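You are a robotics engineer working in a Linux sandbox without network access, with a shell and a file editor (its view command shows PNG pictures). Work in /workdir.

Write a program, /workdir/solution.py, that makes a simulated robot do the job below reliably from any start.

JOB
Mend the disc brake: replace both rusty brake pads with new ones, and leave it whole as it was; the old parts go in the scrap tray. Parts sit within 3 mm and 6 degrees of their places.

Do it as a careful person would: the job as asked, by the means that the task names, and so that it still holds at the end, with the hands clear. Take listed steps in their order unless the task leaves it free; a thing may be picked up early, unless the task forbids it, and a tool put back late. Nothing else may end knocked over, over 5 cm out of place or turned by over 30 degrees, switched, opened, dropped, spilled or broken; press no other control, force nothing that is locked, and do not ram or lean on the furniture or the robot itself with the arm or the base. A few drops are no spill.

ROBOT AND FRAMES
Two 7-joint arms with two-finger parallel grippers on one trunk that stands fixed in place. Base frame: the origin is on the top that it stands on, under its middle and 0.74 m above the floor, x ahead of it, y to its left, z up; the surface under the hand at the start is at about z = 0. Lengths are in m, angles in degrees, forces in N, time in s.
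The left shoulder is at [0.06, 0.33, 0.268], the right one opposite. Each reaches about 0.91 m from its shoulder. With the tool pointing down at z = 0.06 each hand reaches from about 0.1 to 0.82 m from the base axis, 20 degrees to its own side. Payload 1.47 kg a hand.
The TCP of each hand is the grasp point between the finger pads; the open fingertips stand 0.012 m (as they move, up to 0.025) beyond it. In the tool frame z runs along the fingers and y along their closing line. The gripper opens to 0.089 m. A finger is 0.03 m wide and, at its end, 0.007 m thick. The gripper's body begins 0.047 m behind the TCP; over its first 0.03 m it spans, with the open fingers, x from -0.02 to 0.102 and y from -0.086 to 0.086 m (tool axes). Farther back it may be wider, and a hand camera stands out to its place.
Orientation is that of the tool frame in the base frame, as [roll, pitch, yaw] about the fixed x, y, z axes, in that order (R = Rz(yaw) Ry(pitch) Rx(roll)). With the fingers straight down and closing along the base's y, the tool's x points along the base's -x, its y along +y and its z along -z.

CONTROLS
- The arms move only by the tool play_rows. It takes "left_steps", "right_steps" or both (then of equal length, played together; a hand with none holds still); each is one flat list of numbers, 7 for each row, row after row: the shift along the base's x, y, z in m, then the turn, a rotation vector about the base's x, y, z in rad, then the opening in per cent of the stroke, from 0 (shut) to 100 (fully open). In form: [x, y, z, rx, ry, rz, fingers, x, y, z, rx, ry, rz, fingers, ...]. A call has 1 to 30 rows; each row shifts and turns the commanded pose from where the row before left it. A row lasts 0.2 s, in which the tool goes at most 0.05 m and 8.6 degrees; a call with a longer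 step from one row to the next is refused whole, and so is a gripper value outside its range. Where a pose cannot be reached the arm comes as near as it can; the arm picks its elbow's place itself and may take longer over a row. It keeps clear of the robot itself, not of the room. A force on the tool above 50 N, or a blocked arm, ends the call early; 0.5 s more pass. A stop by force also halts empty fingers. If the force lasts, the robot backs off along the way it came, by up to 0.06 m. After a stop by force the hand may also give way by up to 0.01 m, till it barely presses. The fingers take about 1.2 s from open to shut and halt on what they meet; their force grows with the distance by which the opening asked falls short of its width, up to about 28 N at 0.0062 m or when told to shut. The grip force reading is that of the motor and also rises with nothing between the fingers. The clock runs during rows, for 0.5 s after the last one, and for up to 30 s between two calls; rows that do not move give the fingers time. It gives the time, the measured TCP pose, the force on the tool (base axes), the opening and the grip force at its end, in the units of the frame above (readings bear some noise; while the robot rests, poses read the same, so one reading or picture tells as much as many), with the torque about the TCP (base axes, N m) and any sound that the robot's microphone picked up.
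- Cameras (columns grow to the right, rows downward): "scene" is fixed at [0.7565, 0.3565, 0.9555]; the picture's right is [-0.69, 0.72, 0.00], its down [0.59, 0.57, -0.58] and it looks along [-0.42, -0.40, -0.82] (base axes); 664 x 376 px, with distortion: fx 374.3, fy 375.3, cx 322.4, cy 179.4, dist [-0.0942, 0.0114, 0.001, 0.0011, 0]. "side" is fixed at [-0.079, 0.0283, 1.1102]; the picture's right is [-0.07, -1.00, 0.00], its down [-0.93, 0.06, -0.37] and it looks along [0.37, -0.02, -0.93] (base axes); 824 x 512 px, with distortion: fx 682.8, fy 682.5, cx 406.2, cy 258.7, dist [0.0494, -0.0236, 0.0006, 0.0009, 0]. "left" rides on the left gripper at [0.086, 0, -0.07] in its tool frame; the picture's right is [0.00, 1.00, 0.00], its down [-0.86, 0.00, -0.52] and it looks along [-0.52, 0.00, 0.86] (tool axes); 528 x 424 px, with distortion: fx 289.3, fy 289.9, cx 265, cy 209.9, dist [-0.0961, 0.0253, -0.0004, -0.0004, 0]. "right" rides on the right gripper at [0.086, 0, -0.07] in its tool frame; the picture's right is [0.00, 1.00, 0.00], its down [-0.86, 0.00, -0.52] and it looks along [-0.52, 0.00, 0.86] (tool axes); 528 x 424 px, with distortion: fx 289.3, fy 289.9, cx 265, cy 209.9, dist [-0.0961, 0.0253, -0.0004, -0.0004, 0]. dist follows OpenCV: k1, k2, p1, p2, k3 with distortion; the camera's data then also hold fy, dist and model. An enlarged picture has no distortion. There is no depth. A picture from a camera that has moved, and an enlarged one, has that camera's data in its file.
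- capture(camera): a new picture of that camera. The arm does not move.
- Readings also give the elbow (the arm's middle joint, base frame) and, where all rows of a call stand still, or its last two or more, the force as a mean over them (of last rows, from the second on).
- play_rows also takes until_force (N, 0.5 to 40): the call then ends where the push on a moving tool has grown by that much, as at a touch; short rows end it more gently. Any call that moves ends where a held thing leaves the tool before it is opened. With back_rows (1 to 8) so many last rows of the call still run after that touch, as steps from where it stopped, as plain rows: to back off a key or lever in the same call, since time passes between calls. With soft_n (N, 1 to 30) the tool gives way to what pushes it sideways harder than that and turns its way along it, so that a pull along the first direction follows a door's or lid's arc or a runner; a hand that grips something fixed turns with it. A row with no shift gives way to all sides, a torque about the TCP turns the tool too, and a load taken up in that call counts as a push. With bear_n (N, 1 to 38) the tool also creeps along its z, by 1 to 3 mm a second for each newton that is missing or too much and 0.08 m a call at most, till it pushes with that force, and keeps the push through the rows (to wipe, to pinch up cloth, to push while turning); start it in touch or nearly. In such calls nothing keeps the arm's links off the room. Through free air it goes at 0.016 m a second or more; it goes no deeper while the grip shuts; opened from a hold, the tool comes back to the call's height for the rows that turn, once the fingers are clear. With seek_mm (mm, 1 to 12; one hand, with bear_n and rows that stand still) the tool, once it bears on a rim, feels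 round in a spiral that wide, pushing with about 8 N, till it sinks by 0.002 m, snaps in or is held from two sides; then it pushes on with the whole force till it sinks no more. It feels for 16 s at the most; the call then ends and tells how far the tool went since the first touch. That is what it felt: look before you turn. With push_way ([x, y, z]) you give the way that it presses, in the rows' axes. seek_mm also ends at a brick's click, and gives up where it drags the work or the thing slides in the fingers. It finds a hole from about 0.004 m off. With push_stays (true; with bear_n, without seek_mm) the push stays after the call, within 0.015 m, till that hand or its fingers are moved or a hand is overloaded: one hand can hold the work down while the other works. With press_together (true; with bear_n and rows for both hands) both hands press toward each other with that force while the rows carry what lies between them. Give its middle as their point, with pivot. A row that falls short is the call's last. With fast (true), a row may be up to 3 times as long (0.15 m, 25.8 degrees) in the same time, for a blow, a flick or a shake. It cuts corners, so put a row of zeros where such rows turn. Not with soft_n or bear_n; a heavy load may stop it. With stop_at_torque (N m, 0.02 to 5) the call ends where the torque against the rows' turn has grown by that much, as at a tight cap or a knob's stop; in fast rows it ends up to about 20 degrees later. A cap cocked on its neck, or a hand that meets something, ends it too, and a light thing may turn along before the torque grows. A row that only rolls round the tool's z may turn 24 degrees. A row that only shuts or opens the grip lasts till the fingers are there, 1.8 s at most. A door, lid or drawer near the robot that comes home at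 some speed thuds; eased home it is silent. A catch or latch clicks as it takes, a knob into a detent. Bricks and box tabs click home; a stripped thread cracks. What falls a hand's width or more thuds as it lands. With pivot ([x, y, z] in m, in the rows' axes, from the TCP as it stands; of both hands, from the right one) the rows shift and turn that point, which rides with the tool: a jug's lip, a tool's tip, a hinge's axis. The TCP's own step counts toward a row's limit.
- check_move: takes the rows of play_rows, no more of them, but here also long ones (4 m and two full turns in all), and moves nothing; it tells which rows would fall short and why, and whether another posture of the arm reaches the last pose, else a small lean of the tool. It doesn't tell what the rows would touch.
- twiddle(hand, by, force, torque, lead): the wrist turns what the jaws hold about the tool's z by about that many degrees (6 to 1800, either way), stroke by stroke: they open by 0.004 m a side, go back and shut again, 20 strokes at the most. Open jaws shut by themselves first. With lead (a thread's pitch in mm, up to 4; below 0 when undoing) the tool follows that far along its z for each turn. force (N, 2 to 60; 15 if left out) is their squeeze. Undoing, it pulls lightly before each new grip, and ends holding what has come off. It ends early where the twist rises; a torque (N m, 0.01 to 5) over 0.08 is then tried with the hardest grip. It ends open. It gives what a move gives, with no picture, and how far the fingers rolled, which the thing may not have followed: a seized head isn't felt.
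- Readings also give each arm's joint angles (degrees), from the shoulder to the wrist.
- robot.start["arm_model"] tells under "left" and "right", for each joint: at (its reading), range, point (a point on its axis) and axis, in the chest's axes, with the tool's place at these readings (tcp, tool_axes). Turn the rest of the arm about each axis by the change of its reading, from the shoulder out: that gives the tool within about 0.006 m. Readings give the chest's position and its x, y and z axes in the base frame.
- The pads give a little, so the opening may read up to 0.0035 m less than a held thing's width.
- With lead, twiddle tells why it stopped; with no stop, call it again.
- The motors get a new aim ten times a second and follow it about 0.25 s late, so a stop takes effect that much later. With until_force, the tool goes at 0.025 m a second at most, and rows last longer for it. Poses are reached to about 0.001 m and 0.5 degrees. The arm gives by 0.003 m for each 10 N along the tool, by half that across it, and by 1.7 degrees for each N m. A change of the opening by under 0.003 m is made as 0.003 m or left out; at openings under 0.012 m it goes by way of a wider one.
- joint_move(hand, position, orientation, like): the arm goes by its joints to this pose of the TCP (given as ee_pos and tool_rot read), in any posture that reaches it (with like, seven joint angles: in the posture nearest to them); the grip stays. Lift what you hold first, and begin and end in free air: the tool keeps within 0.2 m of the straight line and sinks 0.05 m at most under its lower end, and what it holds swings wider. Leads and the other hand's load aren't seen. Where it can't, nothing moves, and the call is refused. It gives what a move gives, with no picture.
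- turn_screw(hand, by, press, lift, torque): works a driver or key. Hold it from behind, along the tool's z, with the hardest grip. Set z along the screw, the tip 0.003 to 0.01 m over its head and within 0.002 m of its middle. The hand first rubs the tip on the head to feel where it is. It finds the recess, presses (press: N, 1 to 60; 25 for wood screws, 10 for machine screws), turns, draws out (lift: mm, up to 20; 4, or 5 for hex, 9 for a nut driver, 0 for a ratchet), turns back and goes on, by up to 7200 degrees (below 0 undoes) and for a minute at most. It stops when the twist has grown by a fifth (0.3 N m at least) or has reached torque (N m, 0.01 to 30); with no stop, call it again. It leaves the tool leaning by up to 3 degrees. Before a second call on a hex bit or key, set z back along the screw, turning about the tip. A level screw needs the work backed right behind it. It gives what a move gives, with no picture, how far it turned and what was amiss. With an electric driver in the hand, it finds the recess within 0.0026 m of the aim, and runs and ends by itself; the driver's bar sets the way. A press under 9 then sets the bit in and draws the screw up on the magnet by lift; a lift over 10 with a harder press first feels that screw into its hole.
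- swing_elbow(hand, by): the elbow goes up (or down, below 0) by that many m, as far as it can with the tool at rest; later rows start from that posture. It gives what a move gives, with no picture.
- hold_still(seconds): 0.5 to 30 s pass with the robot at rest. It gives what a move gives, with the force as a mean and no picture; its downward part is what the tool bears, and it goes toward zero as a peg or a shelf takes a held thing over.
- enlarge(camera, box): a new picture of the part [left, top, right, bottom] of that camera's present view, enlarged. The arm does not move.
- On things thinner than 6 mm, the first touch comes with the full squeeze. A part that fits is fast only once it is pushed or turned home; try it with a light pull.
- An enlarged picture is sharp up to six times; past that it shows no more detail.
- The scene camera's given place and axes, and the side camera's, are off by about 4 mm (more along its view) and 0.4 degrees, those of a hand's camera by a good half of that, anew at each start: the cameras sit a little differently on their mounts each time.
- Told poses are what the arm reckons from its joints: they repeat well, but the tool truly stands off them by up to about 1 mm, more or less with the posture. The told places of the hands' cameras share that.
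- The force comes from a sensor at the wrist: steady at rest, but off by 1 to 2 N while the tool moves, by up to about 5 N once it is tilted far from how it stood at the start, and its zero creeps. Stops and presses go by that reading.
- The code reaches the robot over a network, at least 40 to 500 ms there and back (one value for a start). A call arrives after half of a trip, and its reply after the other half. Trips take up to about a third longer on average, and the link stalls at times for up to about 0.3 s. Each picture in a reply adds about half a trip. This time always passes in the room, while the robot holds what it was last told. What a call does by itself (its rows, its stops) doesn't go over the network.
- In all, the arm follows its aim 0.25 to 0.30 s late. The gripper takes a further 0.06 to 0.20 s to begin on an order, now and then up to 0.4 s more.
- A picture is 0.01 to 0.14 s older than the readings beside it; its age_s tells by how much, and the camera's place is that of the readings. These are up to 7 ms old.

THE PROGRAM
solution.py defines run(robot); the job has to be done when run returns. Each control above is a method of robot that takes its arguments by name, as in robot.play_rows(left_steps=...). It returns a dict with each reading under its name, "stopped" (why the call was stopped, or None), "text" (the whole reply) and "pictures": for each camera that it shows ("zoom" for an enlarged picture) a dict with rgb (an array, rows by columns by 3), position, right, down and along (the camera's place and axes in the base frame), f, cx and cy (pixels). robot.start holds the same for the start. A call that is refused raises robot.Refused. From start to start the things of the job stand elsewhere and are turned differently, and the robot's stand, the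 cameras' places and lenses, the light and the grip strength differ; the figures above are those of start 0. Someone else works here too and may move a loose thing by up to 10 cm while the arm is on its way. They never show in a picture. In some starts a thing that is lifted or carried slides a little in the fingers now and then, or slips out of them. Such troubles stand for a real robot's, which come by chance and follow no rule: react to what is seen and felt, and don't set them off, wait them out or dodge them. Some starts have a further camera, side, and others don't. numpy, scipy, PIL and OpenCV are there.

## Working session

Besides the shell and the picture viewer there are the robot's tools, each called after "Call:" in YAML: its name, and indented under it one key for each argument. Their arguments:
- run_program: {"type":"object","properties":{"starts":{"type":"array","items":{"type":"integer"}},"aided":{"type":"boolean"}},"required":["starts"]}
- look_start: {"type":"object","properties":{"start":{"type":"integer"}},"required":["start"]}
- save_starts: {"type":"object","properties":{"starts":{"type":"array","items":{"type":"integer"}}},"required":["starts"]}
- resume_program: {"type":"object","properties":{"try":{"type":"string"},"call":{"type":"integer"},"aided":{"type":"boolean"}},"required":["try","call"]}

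Start 0 reads:
clock: 0.0
left_ee_pos: [0.3805, 0.0927, 0.4469]
left_tool_rot: [179.9, 0.0, -180.0]
left_force: [0.0, 0.0, 0.0]
left_ft_torque: [0.0, 0.0, 0.0]
left_gripper_width: 0.0887
left_finger_force: 0.1
left_joint angles: [40.5, -11.0, -3.3, 92.3, -0.7, 98.7, -142.9]
left_elbow: [0.0591, 0.3349, 0.566]
right_ee_pos: [0.3519, -0.1711, 0.3837]
right_tool_rot: [180.0, 0.0, 180.0]
right_force: [0.0, 0.0, 0.0]
right_ft_torque: [0.0, 0.0, 0.0]
right_gripper_width: 0.0887
right_finger_force: 0.0
right_joint angles: [68.5, -31.9, -27.5, 116.5, -14.2, 92.3, -135.9]
right_elbow: [0.04, -0.446, 0.5412]
chest position: [-0.0002, -0.0001, 0.268]
chest axes: [[1.0, -0.0002, 0.0], [0.0002, 1.0, 0.0], [0.0, 0.0, 1.0]]
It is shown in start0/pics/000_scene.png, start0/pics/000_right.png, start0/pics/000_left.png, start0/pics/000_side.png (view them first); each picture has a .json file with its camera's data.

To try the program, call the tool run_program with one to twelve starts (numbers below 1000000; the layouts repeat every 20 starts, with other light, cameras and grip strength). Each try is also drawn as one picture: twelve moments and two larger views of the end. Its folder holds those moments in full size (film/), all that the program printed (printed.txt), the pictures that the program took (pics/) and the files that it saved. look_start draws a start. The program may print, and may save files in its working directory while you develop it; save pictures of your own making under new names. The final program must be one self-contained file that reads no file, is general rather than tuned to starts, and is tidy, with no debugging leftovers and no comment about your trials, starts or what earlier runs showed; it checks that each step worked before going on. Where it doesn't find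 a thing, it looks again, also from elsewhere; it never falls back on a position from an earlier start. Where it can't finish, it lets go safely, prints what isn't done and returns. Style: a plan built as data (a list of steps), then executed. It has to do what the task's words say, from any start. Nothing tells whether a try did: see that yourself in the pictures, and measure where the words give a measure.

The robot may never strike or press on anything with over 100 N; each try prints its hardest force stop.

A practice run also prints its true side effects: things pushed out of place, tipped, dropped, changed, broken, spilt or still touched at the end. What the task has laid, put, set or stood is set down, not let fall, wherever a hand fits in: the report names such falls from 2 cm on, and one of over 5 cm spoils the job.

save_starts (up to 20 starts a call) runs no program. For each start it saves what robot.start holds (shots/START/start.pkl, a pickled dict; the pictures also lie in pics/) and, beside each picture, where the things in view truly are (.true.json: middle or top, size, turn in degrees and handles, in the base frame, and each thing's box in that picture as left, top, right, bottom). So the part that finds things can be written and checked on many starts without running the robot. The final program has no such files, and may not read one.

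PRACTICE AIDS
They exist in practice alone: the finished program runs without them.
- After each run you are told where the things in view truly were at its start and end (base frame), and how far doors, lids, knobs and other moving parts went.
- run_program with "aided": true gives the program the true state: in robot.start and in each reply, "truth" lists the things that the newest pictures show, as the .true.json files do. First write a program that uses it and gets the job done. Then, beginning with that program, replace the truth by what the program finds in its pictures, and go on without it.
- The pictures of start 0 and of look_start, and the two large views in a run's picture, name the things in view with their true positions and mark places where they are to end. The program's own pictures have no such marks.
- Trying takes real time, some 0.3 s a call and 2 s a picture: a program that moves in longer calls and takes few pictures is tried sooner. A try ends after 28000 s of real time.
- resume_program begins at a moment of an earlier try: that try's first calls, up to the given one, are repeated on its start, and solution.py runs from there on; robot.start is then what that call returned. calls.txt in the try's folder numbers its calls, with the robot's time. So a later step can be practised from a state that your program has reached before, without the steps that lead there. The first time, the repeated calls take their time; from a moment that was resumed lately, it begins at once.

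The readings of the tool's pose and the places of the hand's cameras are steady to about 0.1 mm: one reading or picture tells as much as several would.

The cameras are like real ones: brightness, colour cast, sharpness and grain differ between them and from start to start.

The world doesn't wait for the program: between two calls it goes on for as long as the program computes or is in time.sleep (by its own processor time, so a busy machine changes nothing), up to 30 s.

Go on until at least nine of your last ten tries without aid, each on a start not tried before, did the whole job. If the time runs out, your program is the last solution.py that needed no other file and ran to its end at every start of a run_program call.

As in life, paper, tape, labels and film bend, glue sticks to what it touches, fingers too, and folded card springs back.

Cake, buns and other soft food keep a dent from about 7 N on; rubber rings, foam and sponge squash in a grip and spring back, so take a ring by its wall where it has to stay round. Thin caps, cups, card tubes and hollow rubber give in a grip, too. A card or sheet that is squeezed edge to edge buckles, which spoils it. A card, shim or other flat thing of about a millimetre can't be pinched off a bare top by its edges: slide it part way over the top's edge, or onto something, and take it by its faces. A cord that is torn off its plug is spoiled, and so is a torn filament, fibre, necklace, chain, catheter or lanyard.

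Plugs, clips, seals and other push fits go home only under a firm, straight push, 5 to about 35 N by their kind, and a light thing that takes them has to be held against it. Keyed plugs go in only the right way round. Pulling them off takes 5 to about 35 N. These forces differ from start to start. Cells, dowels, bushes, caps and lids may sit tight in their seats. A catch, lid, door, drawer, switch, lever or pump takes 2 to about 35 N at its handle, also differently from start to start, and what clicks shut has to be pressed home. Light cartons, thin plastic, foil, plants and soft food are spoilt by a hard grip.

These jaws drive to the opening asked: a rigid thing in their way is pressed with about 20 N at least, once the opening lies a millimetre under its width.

```bash
cd /workdir; ls -laR . | head -50; cat start0/pics/*.json; nproc; free -g; python3 -c "import cv2, scipy, numpy; print(cv2.__version__, scipy.__version__, numpy.__version__)"
```

```text
.:
total 16
drwxr-xr-x  4 agent agent 4096 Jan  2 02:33 .
drwxr-xr-x 22 root  root  4096 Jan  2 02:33 ..
drwxr-xr-x  2 agent agent 4096 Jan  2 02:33 pics
drwxr-xr-x  3 agent agent 4096 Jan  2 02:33 start0

./pics:
total 8
drwxr-xr-x 2 agent agent 4096 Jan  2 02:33 .
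drwxr-xr-x 4 agent agent 4096 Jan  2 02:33 ..

./start0:
total 12
drwxr-xr-x 3 agent agent 4096 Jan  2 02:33 .
drwxr-xr-x 4 agent agent 4096 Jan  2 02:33 ..
drwxr-xr-x 2 agent agent 4096 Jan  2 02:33 pics

./start0/pics:
total 1524
drwxr-xr-x 2 agent agent   4096 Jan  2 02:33 .
drwxr-xr-x 3 agent agent   4096 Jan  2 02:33 ..
-rw-r--r-- 1 agent agent    276 Jan  1  1970 000_left.json
-rw-r--r-- 1 agent agent 306697 Jan  1  1970 000_left.png
-rw-r--r-- 1 agent agent    274 Jan  1  1970 000_right.json
-rw-r--r-- 1 agent agent 296202 Jan  1  1970 000_right.png
-rw-r--r-- 1 agent agent    274 Jan  1  1970 000_scene.json
-rw-r--r-- 1 agent agent 336710 Jan  1  1970 000_scene.png
-rw-r--r-- 1 agent agent    277 Jan  1  1970 000_side.json
-rw-r--r-- 1 agent agent 586000 Jan  1  1970 000_side.png
{"position": [0.2946, 0.0934, 0.5174], "right": [-0.0001, 1.0, 0.0008], "down": [0.8555, -0.0004, 0.5177], "along": [0.5177, 0.0008, -0.8555], "f": 289.3, "cx": 265.0, "cy": 209.9, "fy": 289.9, "dist": [-0.0961, 0.0253, -0.0004, -0.0004, 0], "model": "radial", "age_s": 0.017}{"position": [0.2665, -0.1718, 0.4535], "right": [0.0, 1.0, -0.0003], "down": [0.8558, 0.0001, 0.5173], "along": [0.5173, -0.0002, -0.8558], "f": 289.3, "cx": 265.0, "cy": 209.9, "fy": 289.9, "dist": [-0.0961, 0.0253, -0.0004, -0.0004, 0], "model": "radial", "age_s": 0.038}{"position": [0.7565, 0.3565, 0.9555], "right": [-0.6932, 0.7207, 0.0], "down": [0.5886, 0.5661, -0.5771], "along": [-0.416, -0.4001, -0.8166], "f": 374.3, "cx": 322.4, "cy": 179.4, "fy": 375.3, "dist": [-0.0942, 0.0114, 0.001, 0.0011, 0], "model": "radial", "age_s": 0.103}{"position": [-0.079, 0.0283, 1.1102], "right": [-0.0658, -0.9978, 0.0], "down": [-0.9268, 0.0611, -0.3706], "along": [0.3698, -0.0244, -0.9288], "f": 682.8, "cx": 406.2, "cy": 258.7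, "fy": 682.5, "dist": [0.0494, -0.0236, 0.0006, 0.0009, 0], "model": "radial", "age_s": 0.078}2
               total        used        free      shared  buff/cache   available
Mem:               3           0           3           0           0           3
Swap:              0           0           0
4.12.0 1.16.1 2.3.5
```

View /workdir/start0/pics/000_scene.png

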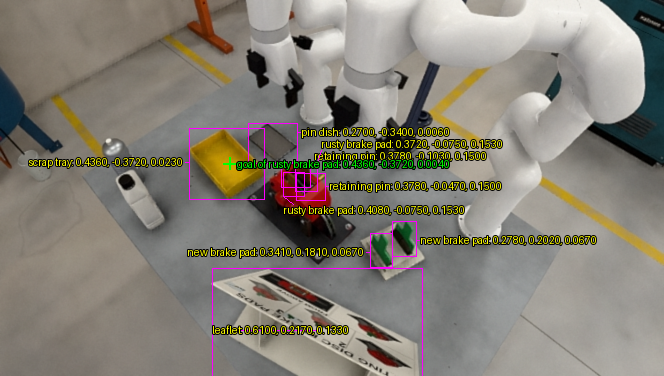

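View /workdir/start0/pics/000_side.png

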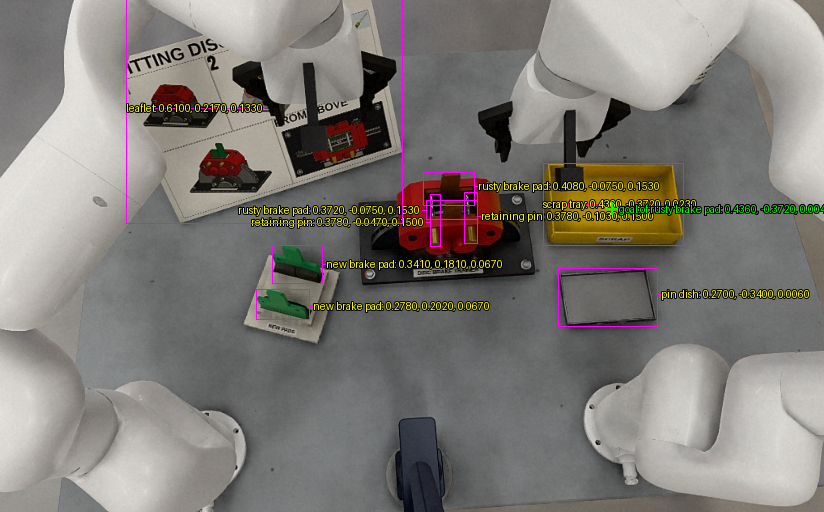

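View /workdir/start0/pics/000_left.png

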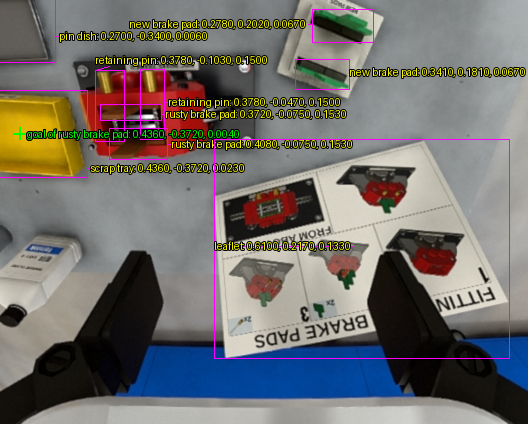

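View /workdir/start0/pics/000_right.png

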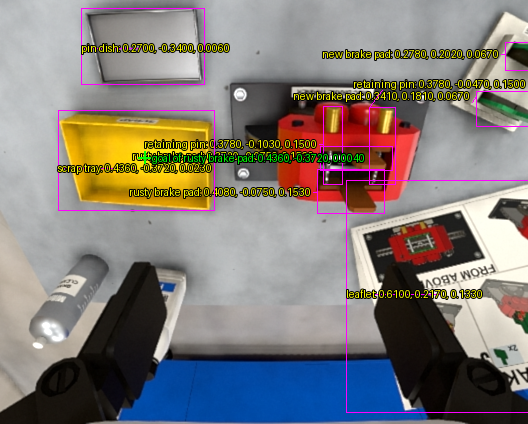

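Call:
save_starts:
  starts: [0,1,2,3,4,5,6,7,8,9,10,11,12,13,14,15,16,17,18,19]

```text
shots/0: start.pkl, pics/000_scene.true.json, pics/000_right.true.json, pics/000_left.true.json, pics/000_side.true.json
shots/1: start.pkl, pics/000_scene.true.json, pics/000_right.true.json, pics/000_left.true.json, pics/000_side.true.json
shots/2: start.pkl, pics/000_scene.true.json, pics/000_right.true.json, pics/000_left.true.json, pics/000_side.true.json
shots/3: start.pkl, pics/000_scene.true.json, pics/000_right.true.json, pics/000_left.true.json, pics/000_side.true.json
shots/4: start.pkl, pics/000_scene.true.json, pics/000_right.true.json, pics/000_left.true.json, pics/000_side.true.json
shots/5: start.pkl, pics/000_scene.true.json, pics/000_right.true.json, pics/000_left.true.json, pics/000_side.true.json
shots/6: start.pkl, pics/000_scene.true.json, pics/000_right.true.json, pics/000_left.true.json, pics/000_side.true.json
shots/7: start.pkl, pics/000_scene.true.json, pics/000_right.true.json, pics/000_left.true.json, pics/000_side.true.json
shots/8: start.pkl, pics/000_scene.true.json, pics/000_right.true.json, pics/000_left.true.json, pics/000_side.true.json
shots/9: start.pkl, pics/000_scene.true.json, pics/000_right.true.json, pics/000_left.true.json, pics/000_side.true.json
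shots/10: start.pkl, pics/000_scene.true.json, pics/000_right.true.json, pics/000_left.true.json, pics/000_side.true.json
shots/11: start.pkl, pics/000_scene.true.json, pics/000_right.true.json, pics/000_left.true.json, pics/000_side.true.json
shots/12: start.pkl, pics/000_scene.true.json, pics/000_right.true.json, pics/000_left.true.json, pics/000_side.true.json
shots/13: start.pkl, pics/000_scene.true.json, pics/000_right.true.json, pics/000_left.true.json, pics/000_side.true.json
shots/14: start.pkl, pics/000_scene.true.json, pics/000_right.true.json, pics/000_left.true.json, pics/000_side.true.json
shots/15: start.pkl, pics/000_scene.true.json, pics/000_right.true.json, pics/000_left.true.json, pics/000_side.true.json
shots/16: start.pkl, pics/000_scene.true.json, pics/000_right.true.json, pics/000_left.true.json, pics/000_side.true.json
shots/17: start.pkl, pics/000_scene.true.json, pics/000_right.true.json, pics/000_left.true.json, pics/000_side.true.json
shots/18: start.pkl, pics/000_scene.true.json, pics/000_right.true.json, pics/000_left.true.json, pics/000_side.true.json
shots/19: start.pkl, pics/000_scene.true.json, pics/000_right.true.json, pics/000_left.true.json, pics/000_side.true.json
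```

```bash
cd /workdir; ls shots/0/pics shots/1/pics; cat shots/0/pics/000_scene.true.json; echo; python3 -c "
import pickle
d=pickle.load(open('shots/0/start.pkl','rb'))
for k,v in d.items():
    if k=='pictures':
        for c,p in v.items(): print(c,{a:(b if a!='rgb' else b.shape) for a,b in p.items()})
    else: print(k,':',v)
"
```

```text
shots/0/pics:
000_left.json
000_left.png
000_left.true.json
000_right.json
000_right.png
000_right.true.json
000_scene.json
000_scene.png
000_scene.true.json
000_side.json
000_side.png
000_side.true.json

shots/1/pics:
000_left.json
000_left.png
000_left.true.json
000_right.json
000_right.png
000_right.true.json
000_scene.json
000_scene.png
000_scene.true.json
000_side.json
000_side.png
000_side.true.json
{"time_s": 0.0, "things": [{"name": "new brake pad", "centre": [0.278, 0.202, 0.067], "size": [0.08, 0.015, 0.114], "yaw": -108.0, "tilt": 0, "foot_top_z": [0.01, 0.124], "box": [392, 221, 416, 256]}, {"name": "new brake pad", "centre": [0.341, 0.181, 0.067], "size": [0.08, 0.015, 0.114], "yaw": 72.0, "tilt": 0, "foot_top_z": [0.01, 0.124], "box": [370, 233, 392, 267]}, {"name": "retaining pin", "centre": [0.378, -0.047, 0.15], "size": [0.014, 0.014, 0.105], "yaw": -90.0, "tilt": 90, "foot_top_z": [0.143, 0.157], "box": [296, 173, 325, 200]}, {"name": "retaining pin", "centre": [0.378, -0.103, 0.15], "size": [0.014, 0.014, 0.105], "yaw": -90.0, "tilt": 90, "foot_top_z": [0.143, 0.157], "box": [281, 162, 310, 187]}, {"name": "rusty brake pad", "centre": [0.372, -0.075, 0.153], "size": [0.08, 0.015, 0.114], "yaw": -90.0, "tilt": 0, "foot_top_z": [0.096, 0.21], "box": [295, 162, 317, 191]}, {"name": "rusty brake pad", "centre": [0.408, -0.075, 0.153], "size": [0.08, 0.015, 0.114], "yaw": 90.0, "tilt": 0, "foot_top_z": [0.096, 0.21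], "box": [283, 172, 304, 196]}, {"name": "scrap tray inside", "top": [0.436, -0.372, 0.004], "size": [0.21, 0.124], "yaw": -95.0}, {"name": "pin dish", "centre": [0.27, -0.34, 0.006], "size": [0.15, 0.09, 0.012], "yaw": -90.0, "tilt": 0, "foot_top_z": [0.0, 0.012], "box": [248, 123, 297, 163]}, {"name": "scrap tray", "centre": [0.436, -0.372, 0.023], "size": [0.22, 0.135, 0.045], "yaw": -95.0, "tilt": 0, "foot_top_z": [0.0, 0.045], "box": [189, 128, 264, 199]}, {"name": "leaflet", "centre": [0.61, 0.217, 0.133], "size": [0.42, 0.193, 0.265], "yaw": -74.0, "tilt": 0, "foot_top_z": [0.0, 0.265], "box": [212, 268, 422, 391]}]}
stopped : None
text : clock: 0.0
left_ee_pos: [0.3805, 0.0927, 0.4469]
left_tool_rot: [179.9, 0.0, -180.0]
left_force: [0.0, 0.0, 0.0]
left_ft_torque: [0.0, 0.0, 0.0]
left_gripper_width: 0.0887
left_finger_force: 0.1
left_joint angles: [40.5, -11.0, -3.3, 92.3, -0.7, 98.7, -142.9]
left_elbow: [0.0591, 0.3349, 0.566]
right_ee_pos: [0.3519, -0.1711, 0.3837]
right_tool_rot: [180.0, 0.0, 180.0]
right_force: [0.0, 0.0, 0.0]
right_ft_torque: [0.0, 0.0, 0.0]
right_gripper_width: 0.0887
right_finger_force: 0.0
right_joint angles: [68.5, -31.9, -27.5, 116.5, -14.2, 92.3, -135.9]
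right_elbow: [0.04, -0.446, 0.5412]
chest position: [-0.0002, -0.0001, 0.268]
chest axes: [[1.0, -0.0002, 0.0], [0.0002, 1.0, 0.0], [0.0, 0.0, 1.0]]
clock : 0.0
left_ee_pos : [0.3805, 0.0927, 0.4469]
left_tool_rot : [179.9, 0.0, -180.0]
left_force : [0.0, 0.0, 0.0]
left_ft_torque : [0.0, 0.0, 0.0]
left_gripper_width : 0.0887
left_finger_force : 0.1
left_joint angles : [40.5, -11.0, -3.3, 92.3, -0.7, 98.7, -142.9]
left_elbow : [0.0591, 0.3349, 0.566]
right_ee_pos : [0.3519, -0.1711, 0.3837]
right_tool_rot : [180.0, 0.0, 180.0]
right_force : [0.0, 0.0, 0.0]
right_ft_torque : [0.0, 0.0, 0.0]
right_gripper_width : 0.0887
right_finger_force : 0.0
right_joint angles : [68.5, -31.9, -27.5, 116.5, -14.2, 92.3, -135.9]
right_elbow : [0.04, -0.446, 0.5412]
chest position : [-0.0002, -0.0001, 0.268]
chest axes : [[1.0, -0.0002, 0.0], [0.0002, 1.0, 0.0], [0.0, 0.0, 1.0]]
scene {'position': array([0.7565, 0.3565, 0.9555]), 'right': array([-0.6932,  0.7207,  0.    ]), 'down': array([ 0.5886,  0.5661, -0.5771]), 'along': array([-0.416 , -0.4001, -0.8166]), 'f': 374.3, 'cx': 322.4, 'cy': 179.4, 'fy': 375.3, 'dist': array([-0.0942,  0.0114,  0.001 ,  0.0011,  0.    ]), 'model': 'radial', 'age_s': 0.103, 'rgb': (376, 664, 3)}
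right {'position': array([ 0.2665, -0.1718,  0.4535]), 'right': array([ 0.e+00,  1.e+00, -3.e-04]), 'down': array([8.558e-01, 1.000e-04, 5.173e-01]), 'along': array([ 5.173e-01, -2.000e-04, -8.558e-01]), 'f': 289.3, 'cx': 265.0, 'cy': 209.9, 'fy': 289.9, 'dist': array([-0.0961,  0.0253, -0.0004, -0.0004,  0.    ]), 'model': 'radial', 'age_s': 0.038, 'rgb': (424, 528, 3)}
left {'position': array([0.2946, 0.0934, 0.5174]), 'right': array([-1.e-04,  1.e+00,  8.e-04]), 'down': array([ 8.555e-01, -4.000e-04,  5.177e-01]), 'along': array([ 5.177e-01,  8.000e-04, -8.555e-01]), 'f': 289.3, 'cx': 265.0, 'cy': 209.9, 'fy': 289.9, 'dist': array([-0.0961,  0.0253, -0.0004, -0.0004,  0.    ]), 'model': 'radial', 'age_s': 0.017, 'rgb': (424, 528, 3)}
side {'position': array([-0.079 ,  0.0283,  1.1102]), 'right': array([-0.0658, -0.9978,  0.    ]), 'down': array([-0.9268,  0.0611, -0.3706]), 'along': array([ 0.3698, -0.0244, -0.9288]), 'f': 682.8, 'cx': 406.2, 'cy': 258.7, 'fy': 682.5, 'dist': array([ 0.0494, -0.0236,  0.0006,  0.0009,  0.    ]), 'model': 'radial', 'age_s': 0.078, 'rgb': (512, 824, 3)}
arm_model : {'left': {'at': [40.47, -10.98, -3.27, 92.31, -0.71, 98.66, -142.86], 'range': [[-175.0, 175.0], [-116.0, 118.0], [-175.0, 175.0], [-3.0, 181.0], [-175.0, 175.0], [-95.0, 178.0], [-175.0, 175.0]], 'point': [[0.06, 0.33, 0.0], [0.06, 0.33, 0.0], [0.0175, 0.3662, 0.2877], [0.0586, 0.3351, 0.2977], [0.3197, 0.1383, 0.4258], [0.3197, 0.1383, 0.4258], [0.3803, 0.0925, 0.3288]], 'axis': [[0.0, 0.0, -1.0], [0.6491, 0.7607, 0.0], [0.1449, -0.1236, -0.9817], [0.6054, 0.7958, -0.0109], [-0.7878, 0.5973, -0.1504], [0.604, 0.797, 0.0014], [-0.0007, -0.0012, 1.0]], 'slides': [False, False, False, False, False, False, False], 'tcp': [0.3804, 0.0927, 0.179], 'tool_axes': [[-1.0, 0.0003, -0.0007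], [0.0003, 1.0, 0.0012], [0.0007, 0.0012, -1.0]]}, 'right': {'at': [68.55, -31.89, -27.54, 116.46, -14.17, 92.33, -135.9], 'range': [[-175.0, 175.0], [-116.0, 118.0], [-175.0, 175.0], [-3.0, 181.0], [-175.0, 175.0], [-95.0, 178.0], [-175.0, 175.0]], 'point': [[0.06, -0.33, 0.0], [0.06, -0.33, 0.0], [0.0034, -0.4741, 0.2488], [0.0404, -0.4462, 0.2734], [0.2972, -0.2239, 0.3626], [0.2972, -0.2239, 0.3626], [0.3519, -0.171, 0.2656]], 'axis': [[0.0, 0.0, 1.0], [-0.9307, 0.3657, 0.0], [-0.1932, -0.4918, 0.849], [-0.6817, 0.6896, 0.2443], [0.7178, 0.695, 0.0412], [-0.6956, 0.7184, -0.0004], [0.0006, 0.0, -1.0]], 'slides': [False, False, False, False, False, False, False], 'tcp': [0.352, -0.171, 0.1158], 'tool_axes': [[-1.0, 0.0005, -0.0006], [0.0005, 1.0, 0.0], [0.0006, 0.0, -1.0]]}}
```

```bash
cd /workdir; cat > lst.py <<'E'
import json,pickle,glob
for s in range(20):
    d=pickle.load(open(f'shots/{s}/start.pkl','rb'))
    th={}
    for f in glob.glob(f'shots/{s}/pics/*.true.json'):
        for t in json.load(open(f))['things']:
            th[(t['name'],tuple(t.get('centre',t.get('top'))))]=t
    print('---',s,{c:p['rgb'].shape[:2] for c,p in d['pictures'].items()},d['left_ee_pos'],d['right_ee_pos'],d['chest position'], 'scene',d['pictures']['scene']['position'], 'f',d['pictures']['left']['f'])
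    for k in sorted(th):
        t=th[k]; print('   ',t['name'],k[1],t['size'],t['yaw'],t.get('tilt'))
E
python3 lst.py
```

```text
--- 0 {'scene': (376, 664), 'right': (424, 528), 'left': (424, 528), 'side': (512, 824)} [0.3805, 0.0927, 0.4469] [0.3519, -0.1711, 0.3837] [-0.0002, -0.0001, 0.268] scene [0.7565 0.3565 0.9555] f 289.3
    leaflet (0.61, 0.217, 0.133) [0.42, 0.193, 0.265] -74.0 0
    new brake pad (0.278, 0.202, 0.067) [0.08, 0.015, 0.114] -108.0 0
    new brake pad (0.341, 0.181, 0.067) [0.08, 0.015, 0.114] 72.0 0
    pin dish (0.27, -0.34, 0.006) [0.15, 0.09, 0.012] -90.0 0
    retaining pin (0.378, -0.103, 0.15) [0.014, 0.014, 0.105] -90.0 90
    retaining pin (0.378, -0.047, 0.15) [0.014, 0.014, 0.105] -90.0 90
    rusty brake pad (0.372, -0.075, 0.153) [0.08, 0.015, 0.114] -90.0 0
    rusty brake pad (0.408, -0.075, 0.153) [0.08, 0.015, 0.114] 90.0 0
    scrap tray (0.436, -0.372, 0.023) [0.22, 0.135, 0.045] -95.0 0
    scrap tray inside (0.436, -0.372, 0.004) [0.21, 0.124] -95.0 None
--- 1 {'scene': (376, 664), 'right': (424, 528), 'left': (424, 528), 'side': (512, 824)} [0.3565, 0.2949, 0.345] [0.3185, -0.0333, 0.416] [-0.0, -0.0, 0.268] scene [ 0.8929 -0.8032  1.1116] f 289.3
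    leaflet (0.677, 0.425, 0.133) [0.42, 0.193, 0.265] -89.0 0
    new brake pad (0.194, 0.218, 0.067) [0.08, 0.015, 0.114] -54.0 0
    new brake pad (0.248, 0.256, 0.067) [0.08, 0.015, 0.114] 126.0 0
    pad holder (0.215, 0.233, 0.014) [0.13, 0.13, 0.028] -54.0 0
    pin dish (0.27, -0.19, 0.006) [0.15, 0.09, 0.012] -90.0 0
    retaining pin (0.378, 0.047, 0.15) [0.014, 0.014, 0.105] -90.0 90
    retaining pin (0.378, 0.103, 0.15) [0.014, 0.014, 0.105] -90.0 90
    rusty brake pad (0.372, 0.075, 0.153) [0.08, 0.015, 0.114] -90.0 0
    rusty brake pad (0.408, 0.075, 0.153) [0.08, 0.015, 0.114] 90.0 0
    scrap tray inside (0.496, -0.245, 0.004) [0.21, 0.124] -107.0 None
--- 2 {'scene': (376, 664), 'right': (424, 528), 'left': (424, 528), 'side': (512, 824)} [0.3166, 0.2303, 0.3924] [0.3785, -0.1012, 0.3863] [-0.0, -0.0002, 0.268] scene [ 0.7874 -0.5638  0.8787] f 289.3
    new brake pad (0.329, 0.284, 0.067) [0.08, 0.015, 0.114] -77.0 0
    new brake pad (0.393, 0.299, 0.067) [0.08, 0.015, 0.114] 103.0 0
    pad holder (0.354, 0.29, 0.014) [0.13, 0.13, 0.028] -77.0 0
    pin dish (0.27, -0.24, 0.006) [0.15, 0.09, 0.012] -90.0 0
    retaining pin (0.378, -0.003, 0.15) [0.014, 0.014, 0.105] -90.0 90
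    retaining pin (0.378, 0.053, 0.15) [0.014, 0.014, 0.105] -90.0 90
    rusty brake pad (0.372, 0.025, 0.153) [0.08, 0.015, 0.114] -90.0 0
    rusty brake pad (0.408, 0.025, 0.153) [0.08, 0.015, 0.114] 90.0 0
    scrap tray (0.48, -0.287, 0.023) [0.22, 0.135, 0.045] -94.0 0
    scrap tray inside (0.48, -0.287, 0.004) [0.21, 0.124] -94.0 None
--- 3 {'scene': (376, 664), 'right': (424, 528), 'left': (424, 528), 'side': (512, 824)} [0.3191, 0.2278, 0.4243] [0.3847, -0.072, 0.3526] [0.0, -0.0001, 0.2681] scene [0.6923 0.4577 1.0373] f 289.3
    brake fluid bottle (0.66, -0.295, 0.109) [0.1, 0.056, 0.217] -98.0 0
    leaflet (0.532, 0.385, 0.133) [0.42, 0.193, 0.265] -69.0 0
    new brake pad (0.239, 0.283, 0.067) [0.08, 0.015, 0.114] -97.0 0
    new brake pad (0.305, 0.275, 0.067) [0.08, 0.015, 0.114] 83.0 0
    pad holder (0.265, 0.28, 0.014) [0.13, 0.13, 0.028] -97.0 0
    pin dish (0.22, -0.24, 0.006) [0.15, 0.09, 0.012] -90.0 0
    retaining pin (0.328, -0.003, 0.15) [0.014, 0.014, 0.105] -90.0 90
    retaining pin (0.328, 0.053, 0.15) [0.014, 0.014, 0.105] -90.0 90
    rusty brake pad (0.322, 0.025, 0.153) [0.08, 0.015, 0.114] -90.0 0
    rusty brake pad (0.358, 0.025, 0.153) [0.08, 0.015, 0.114] 90.0 0
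    scrap tray (0.418, -0.277, 0.023) [0.22, 0.135, 0.045] -104.0 0
    scrap tray inside (0.418, -0.277, 0.004) [0.21, 0.124] -104.0 None
--- 4 {'scene': (376, 664), 'right': (424, 528), 'left': (424, 528), 'side': (512, 824)} [0.3492, 0.3038, 0.3774] [0.5265, -0.088, 0.3624] [-0.0, 0.0, 0.2682] scene [ 0.0915 -0.4451  1.0322] f 289.3
    brake cleaner can (0.68, -0.395, 0.097) [0.066, 0.066, 0.194] -76.0 0
    brake fluid bottle (0.71, -0.245, 0.109) [0.1, 0.056, 0.217] -98.0 0
    leaflet (0.666, 0.417, 0.133) [0.42, 0.193, 0.265] -85.0 0
    new brake pad (0.361, 0.34, 0.067) [0.08, 0.015, 0.114] -53.0 0
    new brake pad (0.414, 0.38, 0.067) [0.08, 0.015, 0.114] 127.0 0
    pad holder (0.382, 0.356, 0.014) [0.13, 0.13, 0.028] -53.0 0
    retaining pin (0.378, 0.047, 0.15) [0.014, 0.014, 0.105] -90.0 90
    retaining pin (0.378, 0.103, 0.15) [0.014, 0.014, 0.105] -90.0 90
    rusty brake pad (0.372, 0.075, 0.153) [0.08, 0.015, 0.114] -90.0 0
    rusty brake pad (0.408, 0.075, 0.153) [0.08, 0.015, 0.114] 90.0 0
    scrap tray (0.459, -0.257, 0.023) [0.22, 0.135, 0.045] -85.0 0
    scrap tray inside (0.459, -0.257, 0.004) [0.21, 0.124] -85.0 None
--- 5 {'scene': (376, 664), 'right': (424, 528), 'left': (424, 528), 'side': (512, 824)} [0.3205, 0.2248, 0.4471] [0.3748, -0.1143, 0.4237] [0.0001, 0.0003, 0.2681] scene [ 0.4717 -0.8223  0.77  ] f 289.3
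    new brake pad (0.201, 0.245, 0.067) [0.08, 0.015, 0.114] -80.0 0
    new brake pad (0.266, 0.256, 0.067) [0.08, 0.015, 0.114] 100.0 0
    pad holder (0.226, 0.249, 0.014) [0.13, 0.13, 0.028] -80.0 0
    retaining pin (0.378, -0.003, 0.15) [0.014, 0.014, 0.105] -90.0 90
    retaining pin (0.378, 0.053, 0.15) [0.014, 0.014, 0.105] -90.0 90
    rusty brake pad (0.372, 0.025, 0.153) [0.08, 0.015, 0.114] -90.0 0
    rusty brake pad (0.408, 0.025, 0.153) [0.08, 0.015, 0.114] 90.0 0
    scrap tray inside (0.495, -0.268, 0.004) [0.21, 0.124] -51.0 None
--- 6 {'scene': (376, 664), 'right': (424, 528), 'left': (424, 528), 'side': (512, 824)} [0.3549, 0.1654, 0.3818] [0.3652, -0.1415, 0.4243] [-0.0, -0.0001, 0.2679] scene [0.7193 0.8691 1.1728] f 289.3
    leaflet (0.563, 0.306, 0.133) [0.42, 0.193, 0.265] -78.0 0
    new brake pad (0.174, 0.239, 0.067) [0.08, 0.015, 0.114] -75.0 0
    new brake pad (0.238, 0.256, 0.067) [0.08, 0.015, 0.114] 105.0 0
    pad holder (0.199, 0.246, 0.014) [0.13, 0.13, 0.028] -75.0 0
    retaining pin (0.328, -0.053, 0.15) [0.014, 0.014, 0.105] -90.0 90
    retaining pin (0.328, 0.003, 0.15) [0.014, 0.014, 0.105] -90.0 90
    rusty brake pad (0.322, -0.025, 0.153) [0.08, 0.015, 0.114] -90.0 0
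    rusty brake pad (0.358, -0.025, 0.153) [0.08, 0.015, 0.114] 90.0 0
    scrap tray inside (0.438, -0.355, 0.004) [0.21, 0.124] -74.0 None
--- 7 {'scene': (376, 664), 'right': (424, 528), 'left': (424, 528), 'side': (512, 824)} [0.371, 0.1275, 0.3459] [0.3426, -0.1898, 0.4435] [0.0002, -0.0002, 0.2681] scene [0.5956 0.5912 0.9   ] f 289.3
    leaflet (0.568, 0.242, 0.133) [0.42, 0.193, 0.265] -78.0 0
    new brake pad (0.218, 0.186, 0.067) [0.08, 0.015, 0.114] -55.0 0
    new brake pad (0.272, 0.224, 0.067) [0.08, 0.015, 0.114] 125.0 0
    pad holder (0.239, 0.201, 0.014) [0.13, 0.13, 0.028] -55.0 0
    retaining pin (0.378, -0.103, 0.15) [0.014, 0.014, 0.105] -90.0 90
    retaining pin (0.378, -0.047, 0.15) [0.014, 0.014, 0.105] -90.0 90
    rusty brake pad (0.372, -0.075, 0.153) [0.08, 0.015, 0.114] -90.0 0
    rusty brake pad (0.408, -0.075, 0.153) [0.08, 0.015, 0.114] 90.0 0
    scrap tray inside (0.44, -0.349, 0.004) [0.21, 0.124] -89.0 None
--- 8 {'scene': (376, 664), 'right': (424, 528), 'left': (424, 528), 'side': (512, 824)} [0.3852, 0.2567, 0.347] [0.368, -0.1343, 0.4455] [-0.0001, 0.0001, 0.2681] scene [-0.5623 -0.8948  1.5049] f 289.3
    leaflet (0.615, 0.347, 0.133) [0.42, 0.193, 0.265] -92.0 0
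    new brake pad (0.222, 0.266, 0.067) [0.08, 0.015, 0.114] -113.0 0
    new brake pad (0.283, 0.24, 0.067) [0.08, 0.015, 0.114] 67.0 0
    pad holder (0.246, 0.255, 0.014) [0.13, 0.13, 0.028] -113.0 0
    retaining pin (0.378, -0.003, 0.15) [0.014, 0.014, 0.105] -90.0 90
    retaining pin (0.378, 0.053, 0.15) [0.014, 0.014, 0.105] -90.0 90
    rusty brake pad (0.372, 0.025, 0.153) [0.08, 0.015, 0.114] -90.0 0
    rusty brake pad (0.408, 0.025, 0.153) [0.08, 0.015, 0.114] 90.0 0
    scrap tray inside (0.421, -0.313, 0.004) [0.21, 0.124] -83.0 None
--- 9 {'scene': (376, 664), 'right': (424, 528), 'left': (424, 528), 'side': (512, 824)} [0.3669, 0.1363, 0.4101] [0.3677, -0.1344, 0.4174] [-0.0, 0.0001, 0.268] scene [1.1339 0.0884 0.8012] f 289.3
    leaflet (0.567, 0.335, 0.133) [0.42, 0.193, 0.265] -90.0 0
    new brake pad (0.291, 0.283, 0.067) [0.08, 0.015, 0.114] -115.0 0
    new brake pad (0.351, 0.255, 0.067) [0.08, 0.015, 0.114] 65.0 0
    pad holder (0.315, 0.272, 0.014) [0.13, 0.13, 0.028] -115.0 0
    retaining pin (0.328, -0.053, 0.15) [0.014, 0.014, 0.105] -90.0 90
    retaining pin (0.328, 0.003, 0.15) [0.014, 0.014, 0.105] -90.0 90
    rusty brake pad (0.322, -0.025, 0.153) [0.08, 0.015, 0.114] -90.0 0
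    rusty brake pad (0.358, -0.025, 0.153) [0.08, 0.015, 0.114] 90.0 0
    scrap tray (0.435, -0.313, 0.023) [0.22, 0.135, 0.045] -61.0 0
    scrap tray inside (0.435, -0.313, 0.004) [0.21, 0.124] -61.0 None
--- 10 {'scene': (376, 664), 'right': (424, 528), 'left': (424, 528), 'side': (512, 824)} [0.3762, 0.1082, 0.4105] [0.3595, -0.1547, 0.387] [0.0001, -0.0002, 0.2681] scene [ 0.5698 -0.5932  0.9939] f 289.3
    leaflet (0.662, 0.205, 0.133) [0.42, 0.193, 0.265] -87.0 0
    new brake pad (0.366, 0.224, 0.067) [0.08, 0.015, 0.114] -93.0 0
    new brake pad (0.432, 0.221, 0.067) [0.08, 0.015, 0.114] 87.0 0
    pad holder (0.392, 0.223, 0.014) [0.13, 0.13, 0.028] -93.0 0
    pin dish (0.27, -0.34, 0.006) [0.15, 0.09, 0.012] -90.0 0
    retaining pin (0.378, -0.103, 0.15) [0.014, 0.014, 0.105] -90.0 90
    retaining pin (0.378, -0.047, 0.15) [0.014, 0.014, 0.105] -90.0 90
    rusty brake pad (0.372, -0.075, 0.153) [0.08, 0.015, 0.114] -90.0 0
    rusty brake pad (0.408, -0.075, 0.153) [0.08, 0.015, 0.114] 90.0 0
    scrap tray (0.494, -0.338, 0.023) [0.22, 0.135, 0.045] -83.0 0
    scrap tray inside (0.494, -0.338, 0.004) [0.21, 0.124] -83.0 None
--- 11 {'scene': (376, 664), 'right': (424, 528), 'left': (424, 528), 'side': (512, 824)} [0.3161, 0.2322, 0.403] [0.4559, -0.0823, 0.3941] [0.0, -0.0002, 0.2678] scene [ 1.0602 -0.0609  0.9313] f 289.3
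    brake fluid bottle (0.71, -0.295, 0.109) [0.1, 0.056, 0.217] -98.0 0
    leaflet (0.565, 0.359, 0.133) [0.42, 0.193, 0.265] -78.0 0
    new brake pad (0.212, 0.263, 0.067) [0.08, 0.015, 0.114] -73.0 0
    new brake pad (0.275, 0.282, 0.067) [0.08, 0.015, 0.114] 107.0 0
    pad holder (0.237, 0.27, 0.014) [0.13, 0.13, 0.028] -73.0 0
    retaining pin (0.378, -0.003, 0.15) [0.014, 0.014, 0.105] -90.0 90
    retaining pin (0.378, 0.053, 0.15) [0.014, 0.014, 0.105] -90.0 90
    rusty brake pad (0.372, 0.025, 0.153) [0.08, 0.015, 0.114] -90.0 0
    rusty brake pad (0.408, 0.025, 0.153) [0.08, 0.015, 0.114] 90.0 0
    scrap tray (0.519, -0.26, 0.023) [0.22, 0.135, 0.045] -56.0 0
    scrap tray inside (0.519, -0.26, 0.004) [0.21, 0.124] -56.0 None
--- 12 {'scene': (376, 664), 'right': (424, 528), 'left': (424, 528), 'side': (512, 824)} [0.4808, 0.0933, 0.3539] [0.3147, -0.2329, 0.4197] [-0.0001, 0.0, 0.2683] scene [0.0027 1.1242 0.919 ] f 289.3
    leaflet (0.631, 0.219, 0.133) [0.42, 0.193, 0.265] -99.0 0
    new brake pad (0.205, 0.109, 0.067) [0.08, 0.015, 0.114] -67.0 0
    new brake pad (0.266, 0.134, 0.067) [0.08, 0.015, 0.114] 113.0 0
    pad holder (0.229, 0.119, 0.014) [0.13, 0.13, 0.028] -67.0 0
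    pin dish (0.27, -0.34, 0.006) [0.15, 0.09, 0.012] -90.0 0
    retaining pin (0.378, -0.103, 0.15) [0.014, 0.014, 0.105] -90.0 90
    retaining pin (0.378, -0.047, 0.15) [0.014, 0.014, 0.105] -90.0 90
    rusty brake pad (0.372, -0.075, 0.153) [0.08, 0.015, 0.114] -90.0 0
    rusty brake pad (0.408, -0.075, 0.153) [0.08, 0.015, 0.114] 90.0 0
    scrap tray inside (0.538, -0.332, 0.004) [0.21, 0.124] -99.0 None
--- 13 {'scene': (376, 664), 'right': (424, 528), 'left': (424, 528), 'side': (512, 824)} [0.3684, 0.1331, 0.4013] [0.3765, -0.1074, 0.4083] [-0.0, -0.0001, 0.268] scene [ 0.2898 -0.844   0.7678] f 289.3
    leaflet (0.574, 0.263, 0.133) [0.42, 0.193, 0.265] -86.0 0
    new brake pad (0.322, 0.277, 0.067) [0.08, 0.015, 0.114] -67.0 0
    new brake pad (0.383, 0.302, 0.067) [0.08, 0.015, 0.114] 113.0 0
    pad holder (0.346, 0.287, 0.014) [0.13, 0.13, 0.028] -67.0 0
    retaining pin (0.328, -0.053, 0.15) [0.014, 0.014, 0.105] -90.0 90
    retaining pin (0.328, 0.003, 0.15) [0.014, 0.014, 0.105] -90.0 90
    rusty brake pad (0.322, -0.025, 0.153) [0.08, 0.015, 0.114] -90.0 0
    rusty brake pad (0.358, -0.025, 0.153) [0.08, 0.015, 0.114] 90.0 0
    scrap tray inside (0.372, -0.363, 0.004) [0.21, 0.124] -87.0 None
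--- 14 {'scene': (376, 664), 'right': (424, 528), 'left': (424, 528), 'side': (512, 824)} [0.3313, 0.2091, 0.4152] [0.3738, -0.1168, 0.4439] [-0.0001, -0.0001, 0.2681] scene [-0.1411 -0.3629  1.0396] f 289.3
    new brake pad (0.28, 0.275, 0.067) [0.08, 0.015, 0.114] -105.0 0
    new brake pad (0.343, 0.257, 0.067) [0.08, 0.015, 0.114] 75.0 0
    pad holder (0.305, 0.268, 0.014) [0.13, 0.13, 0.028] -105.0 0
    retaining pin (0.378, -0.003, 0.15) [0.014, 0.014, 0.105] -90.0 90
    retaining pin (0.378, 0.053, 0.15) [0.014, 0.014, 0.105] -90.0 90
    rusty brake pad (0.372, 0.025, 0.153) [0.08, 0.015, 0.114] -90.0 0
    rusty brake pad (0.408, 0.025, 0.153) [0.08, 0.015, 0.114] 90.0 0
    scrap tray inside (0.433, -0.277, 0.004) [0.21, 0.124] -107.0 None
--- 15 {'scene': (376, 664), 'right': (424, 528), 'left': (424, 528), 'side': (512, 824)} [0.2999, 0.2515, 0.4273] [0.318, -0.0433, 0.4037] [-0.0001, 0.0, 0.2681] scene [-0.654   0.8337  0.8771] f 289.3
    new brake pad (0.262, 0.361, 0.067) [0.08, 0.015, 0.114] -121.0 0
    new brake pad (0.318, 0.327, 0.067) [0.08, 0.015, 0.114] 59.0 0
    pad holder (0.284, 0.348, 0.014) [0.13, 0.13, 0.028] -121.0 0
    pin dish (0.22, -0.19, 0.006) [0.15, 0.09, 0.012] -90.0 0
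    retaining pin (0.328, 0.047, 0.15) [0.014, 0.014, 0.105] -90.0 90
    retaining pin (0.328, 0.103, 0.15) [0.014, 0.014, 0.105] -90.0 90
    rusty brake pad (0.322, 0.075, 0.153) [0.08, 0.015, 0.114] -90.0 0
    rusty brake pad (0.358, 0.075, 0.153) [0.08, 0.015, 0.114] 90.0 0
    scrap tray (0.506, -0.092, 0.023) [0.22, 0.135, 0.045] -89.0 0
    scrap tray inside (0.506, -0.092, 0.004) [0.21, 0.124] -89.0 None
--- 16 {'scene': (376, 664), 'right': (424, 528), 'left': (424, 528), 'side': (512, 824)} [0.3719, 0.1224, 0.4208] [0.348, -0.1787, 0.3909] [-0.0, 0.0, 0.268] scene [ 0.9617 -0.2328  0.8848] f 289.3
    leaflet (0.501, 0.243, 0.133) [0.42, 0.193, 0.265] -82.0 0
    new brake pad (0.236, 0.216, 0.067) [0.08, 0.015, 0.114] -119.0 0
    new brake pad (0.294, 0.183, 0.067) [0.08, 0.015, 0.114] 61.0 0
    pad holder (0.259, 0.203, 0.014) [0.13, 0.13, 0.028] -119.0 0
    retaining pin (0.278, -0.103, 0.15) [0.014, 0.014, 0.105] -90.0 90
    retaining pin (0.278, -0.047, 0.15) [0.014, 0.014, 0.105] -90.0 90
    rusty brake pad (0.272, -0.075, 0.153) [0.08, 0.015, 0.114] -90.0 0
    rusty brake pad (0.308, -0.075, 0.153) [0.08, 0.015, 0.114] 90.0 0
    scrap tray (0.427, -0.338, 0.023) [0.22, 0.135, 0.045] -99.0 0
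    scrap tray inside (0.427, -0.338, 0.004) [0.21, 0.124] -99.0 None
--- 17 {'scene': (376, 664), 'right': (424, 528), 'left': (424, 528), 'side': (512, 824)} [0.3518, 0.1723, 0.3997] [0.3693, -0.13, 0.3462] [-0.0001, 0.0002, 0.268] scene [0.0759 0.8702 0.7171] f 289.3
    brake fluid bottle (0.66, -0.295, 0.109) [0.1, 0.056, 0.217] -98.0 0
    leaflet (0.599, 0.271, 0.133) [0.42, 0.193, 0.265] -95.0 0
    new brake pad (0.177, 0.226, 0.067) [0.08, 0.015, 0.114] -107.0 0
    new brake pad (0.241, 0.207, 0.067) [0.08, 0.015, 0.114] 73.0 0
    pad holder (0.202, 0.219, 0.014) [0.13, 0.13, 0.028] -107.0 0
    pin dish (0.22, -0.24, 0.006) [0.15, 0.09, 0.012] -90.0 0
    retaining pin (0.328, -0.003, 0.15) [0.014, 0.014, 0.105] -90.0 90
    retaining pin (0.328, 0.053, 0.15) [0.014, 0.014, 0.105] -90.0 90
    rusty brake pad (0.322, 0.025, 0.153) [0.08, 0.015, 0.114] -90.0 0
    rusty brake pad (0.358, 0.025, 0.153) [0.08, 0.015, 0.114] 90.0 0
    scrap tray (0.397, -0.289, 0.023) [0.22, 0.135, 0.045] -112.0 0
    scrap tray inside (0.397, -0.289, 0.004) [0.21, 0.124] -112.0 None
--- 18 {'scene': (376, 664), 'right': (424, 528), 'left': (424, 528), 'side': (512, 824)} [0.3472, 0.1802, 0.4209] [0.3786, -0.1024, 0.4284] [0.0, -0.0001, 0.2681] scene [0.6259 0.5616 1.0368] f 289.3
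    new brake pad (0.191, 0.18, 0.067) [0.08, 0.015, 0.114] -53.0 0
    new brake pad (0.243, 0.22, 0.067) [0.08, 0.015, 0.114] 127.0 0
    pad holder (0.211, 0.196, 0.014) [0.13, 0.13, 0.028] -53.0 0
    retaining pin (0.378, -0.003, 0.15) [0.014, 0.014, 0.105] -90.0 90
    retaining pin (0.378, 0.053, 0.15) [0.014, 0.014, 0.105] -90.0 90
    rusty brake pad (0.372, 0.025, 0.153) [0.08, 0.015, 0.114] -90.0 0
    rusty brake pad (0.408, 0.025, 0.153) [0.08, 0.015, 0.114] 90.0 0
    scrap tray inside (0.506, -0.278, 0.004) [0.21, 0.124] -66.0 None
--- 19 {'scene': (376, 664), 'right': (424, 528), 'left': (424, 528), 'side': (512, 824)} [0.3207, 0.225, 0.448] [0.3758, -0.1085, 0.3944] [-0.0001, 0.0001, 0.2679] scene [0.6848 0.4688 1.0443] f 289.3
    new brake pad (0.245, 0.284, 0.067) [0.08, 0.015, 0.114] -109.0 0
    new brake pad (0.307, 0.263, 0.067) [0.08, 0.015, 0.114] 71.0 0
    pad holder (0.269, 0.275, 0.014) [0.13, 0.13, 0.028] -109.0 0
    pin dish (0.27, -0.24, 0.006) [0.15, 0.09, 0.012] -90.0 0
    retaining pin (0.378, -0.003, 0.15) [0.014, 0.014, 0.105] -90.0 90
    retaining pin (0.378, 0.053, 0.15) [0.014, 0.014, 0.105] -90.0 90
    rusty brake pad (0.372, 0.025, 0.153) [0.08, 0.015, 0.114] -90.0 0
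    rusty brake pad (0.408, 0.025, 0.153) [0.08, 0.015, 0.114] 90.0 0
    scrap tray (0.508, -0.284, 0.023) [0.22, 0.135, 0.045] -61.0 0
    scrap tray inside (0.508, -0.284, 0.004) [0.21, 0.124] -61.0 None
```

```bash
cd /workdir; mkdir -p v; python3 -c "
import pickle,cv2,numpy as np
ims=[]
for s in range(1,7):
    d=pickle.load(open(f'shots/{s}/start.pkl','rb'))
    ims.append(cv2.resize(d['pictures']['side']['rgb'][:,:,::-1],None,fx=0.9,fy=0.9))
cv2.imwrite('v/a.png',np.vstack([np.hstack(ims[i:i+2]) for i in (0,2,4)]))
d=pickle.load(open(f'shots/0/start.pkl','rb'))
cv2.imwrite('v/b.png',cv2.resize(d['pictures']['side']['rgb'][0:350,100:700,::-1],None,fx=2.5,fy=2.5,interpolation=cv2.INTER_CUBIC))
"
```

```text
(no output)
```

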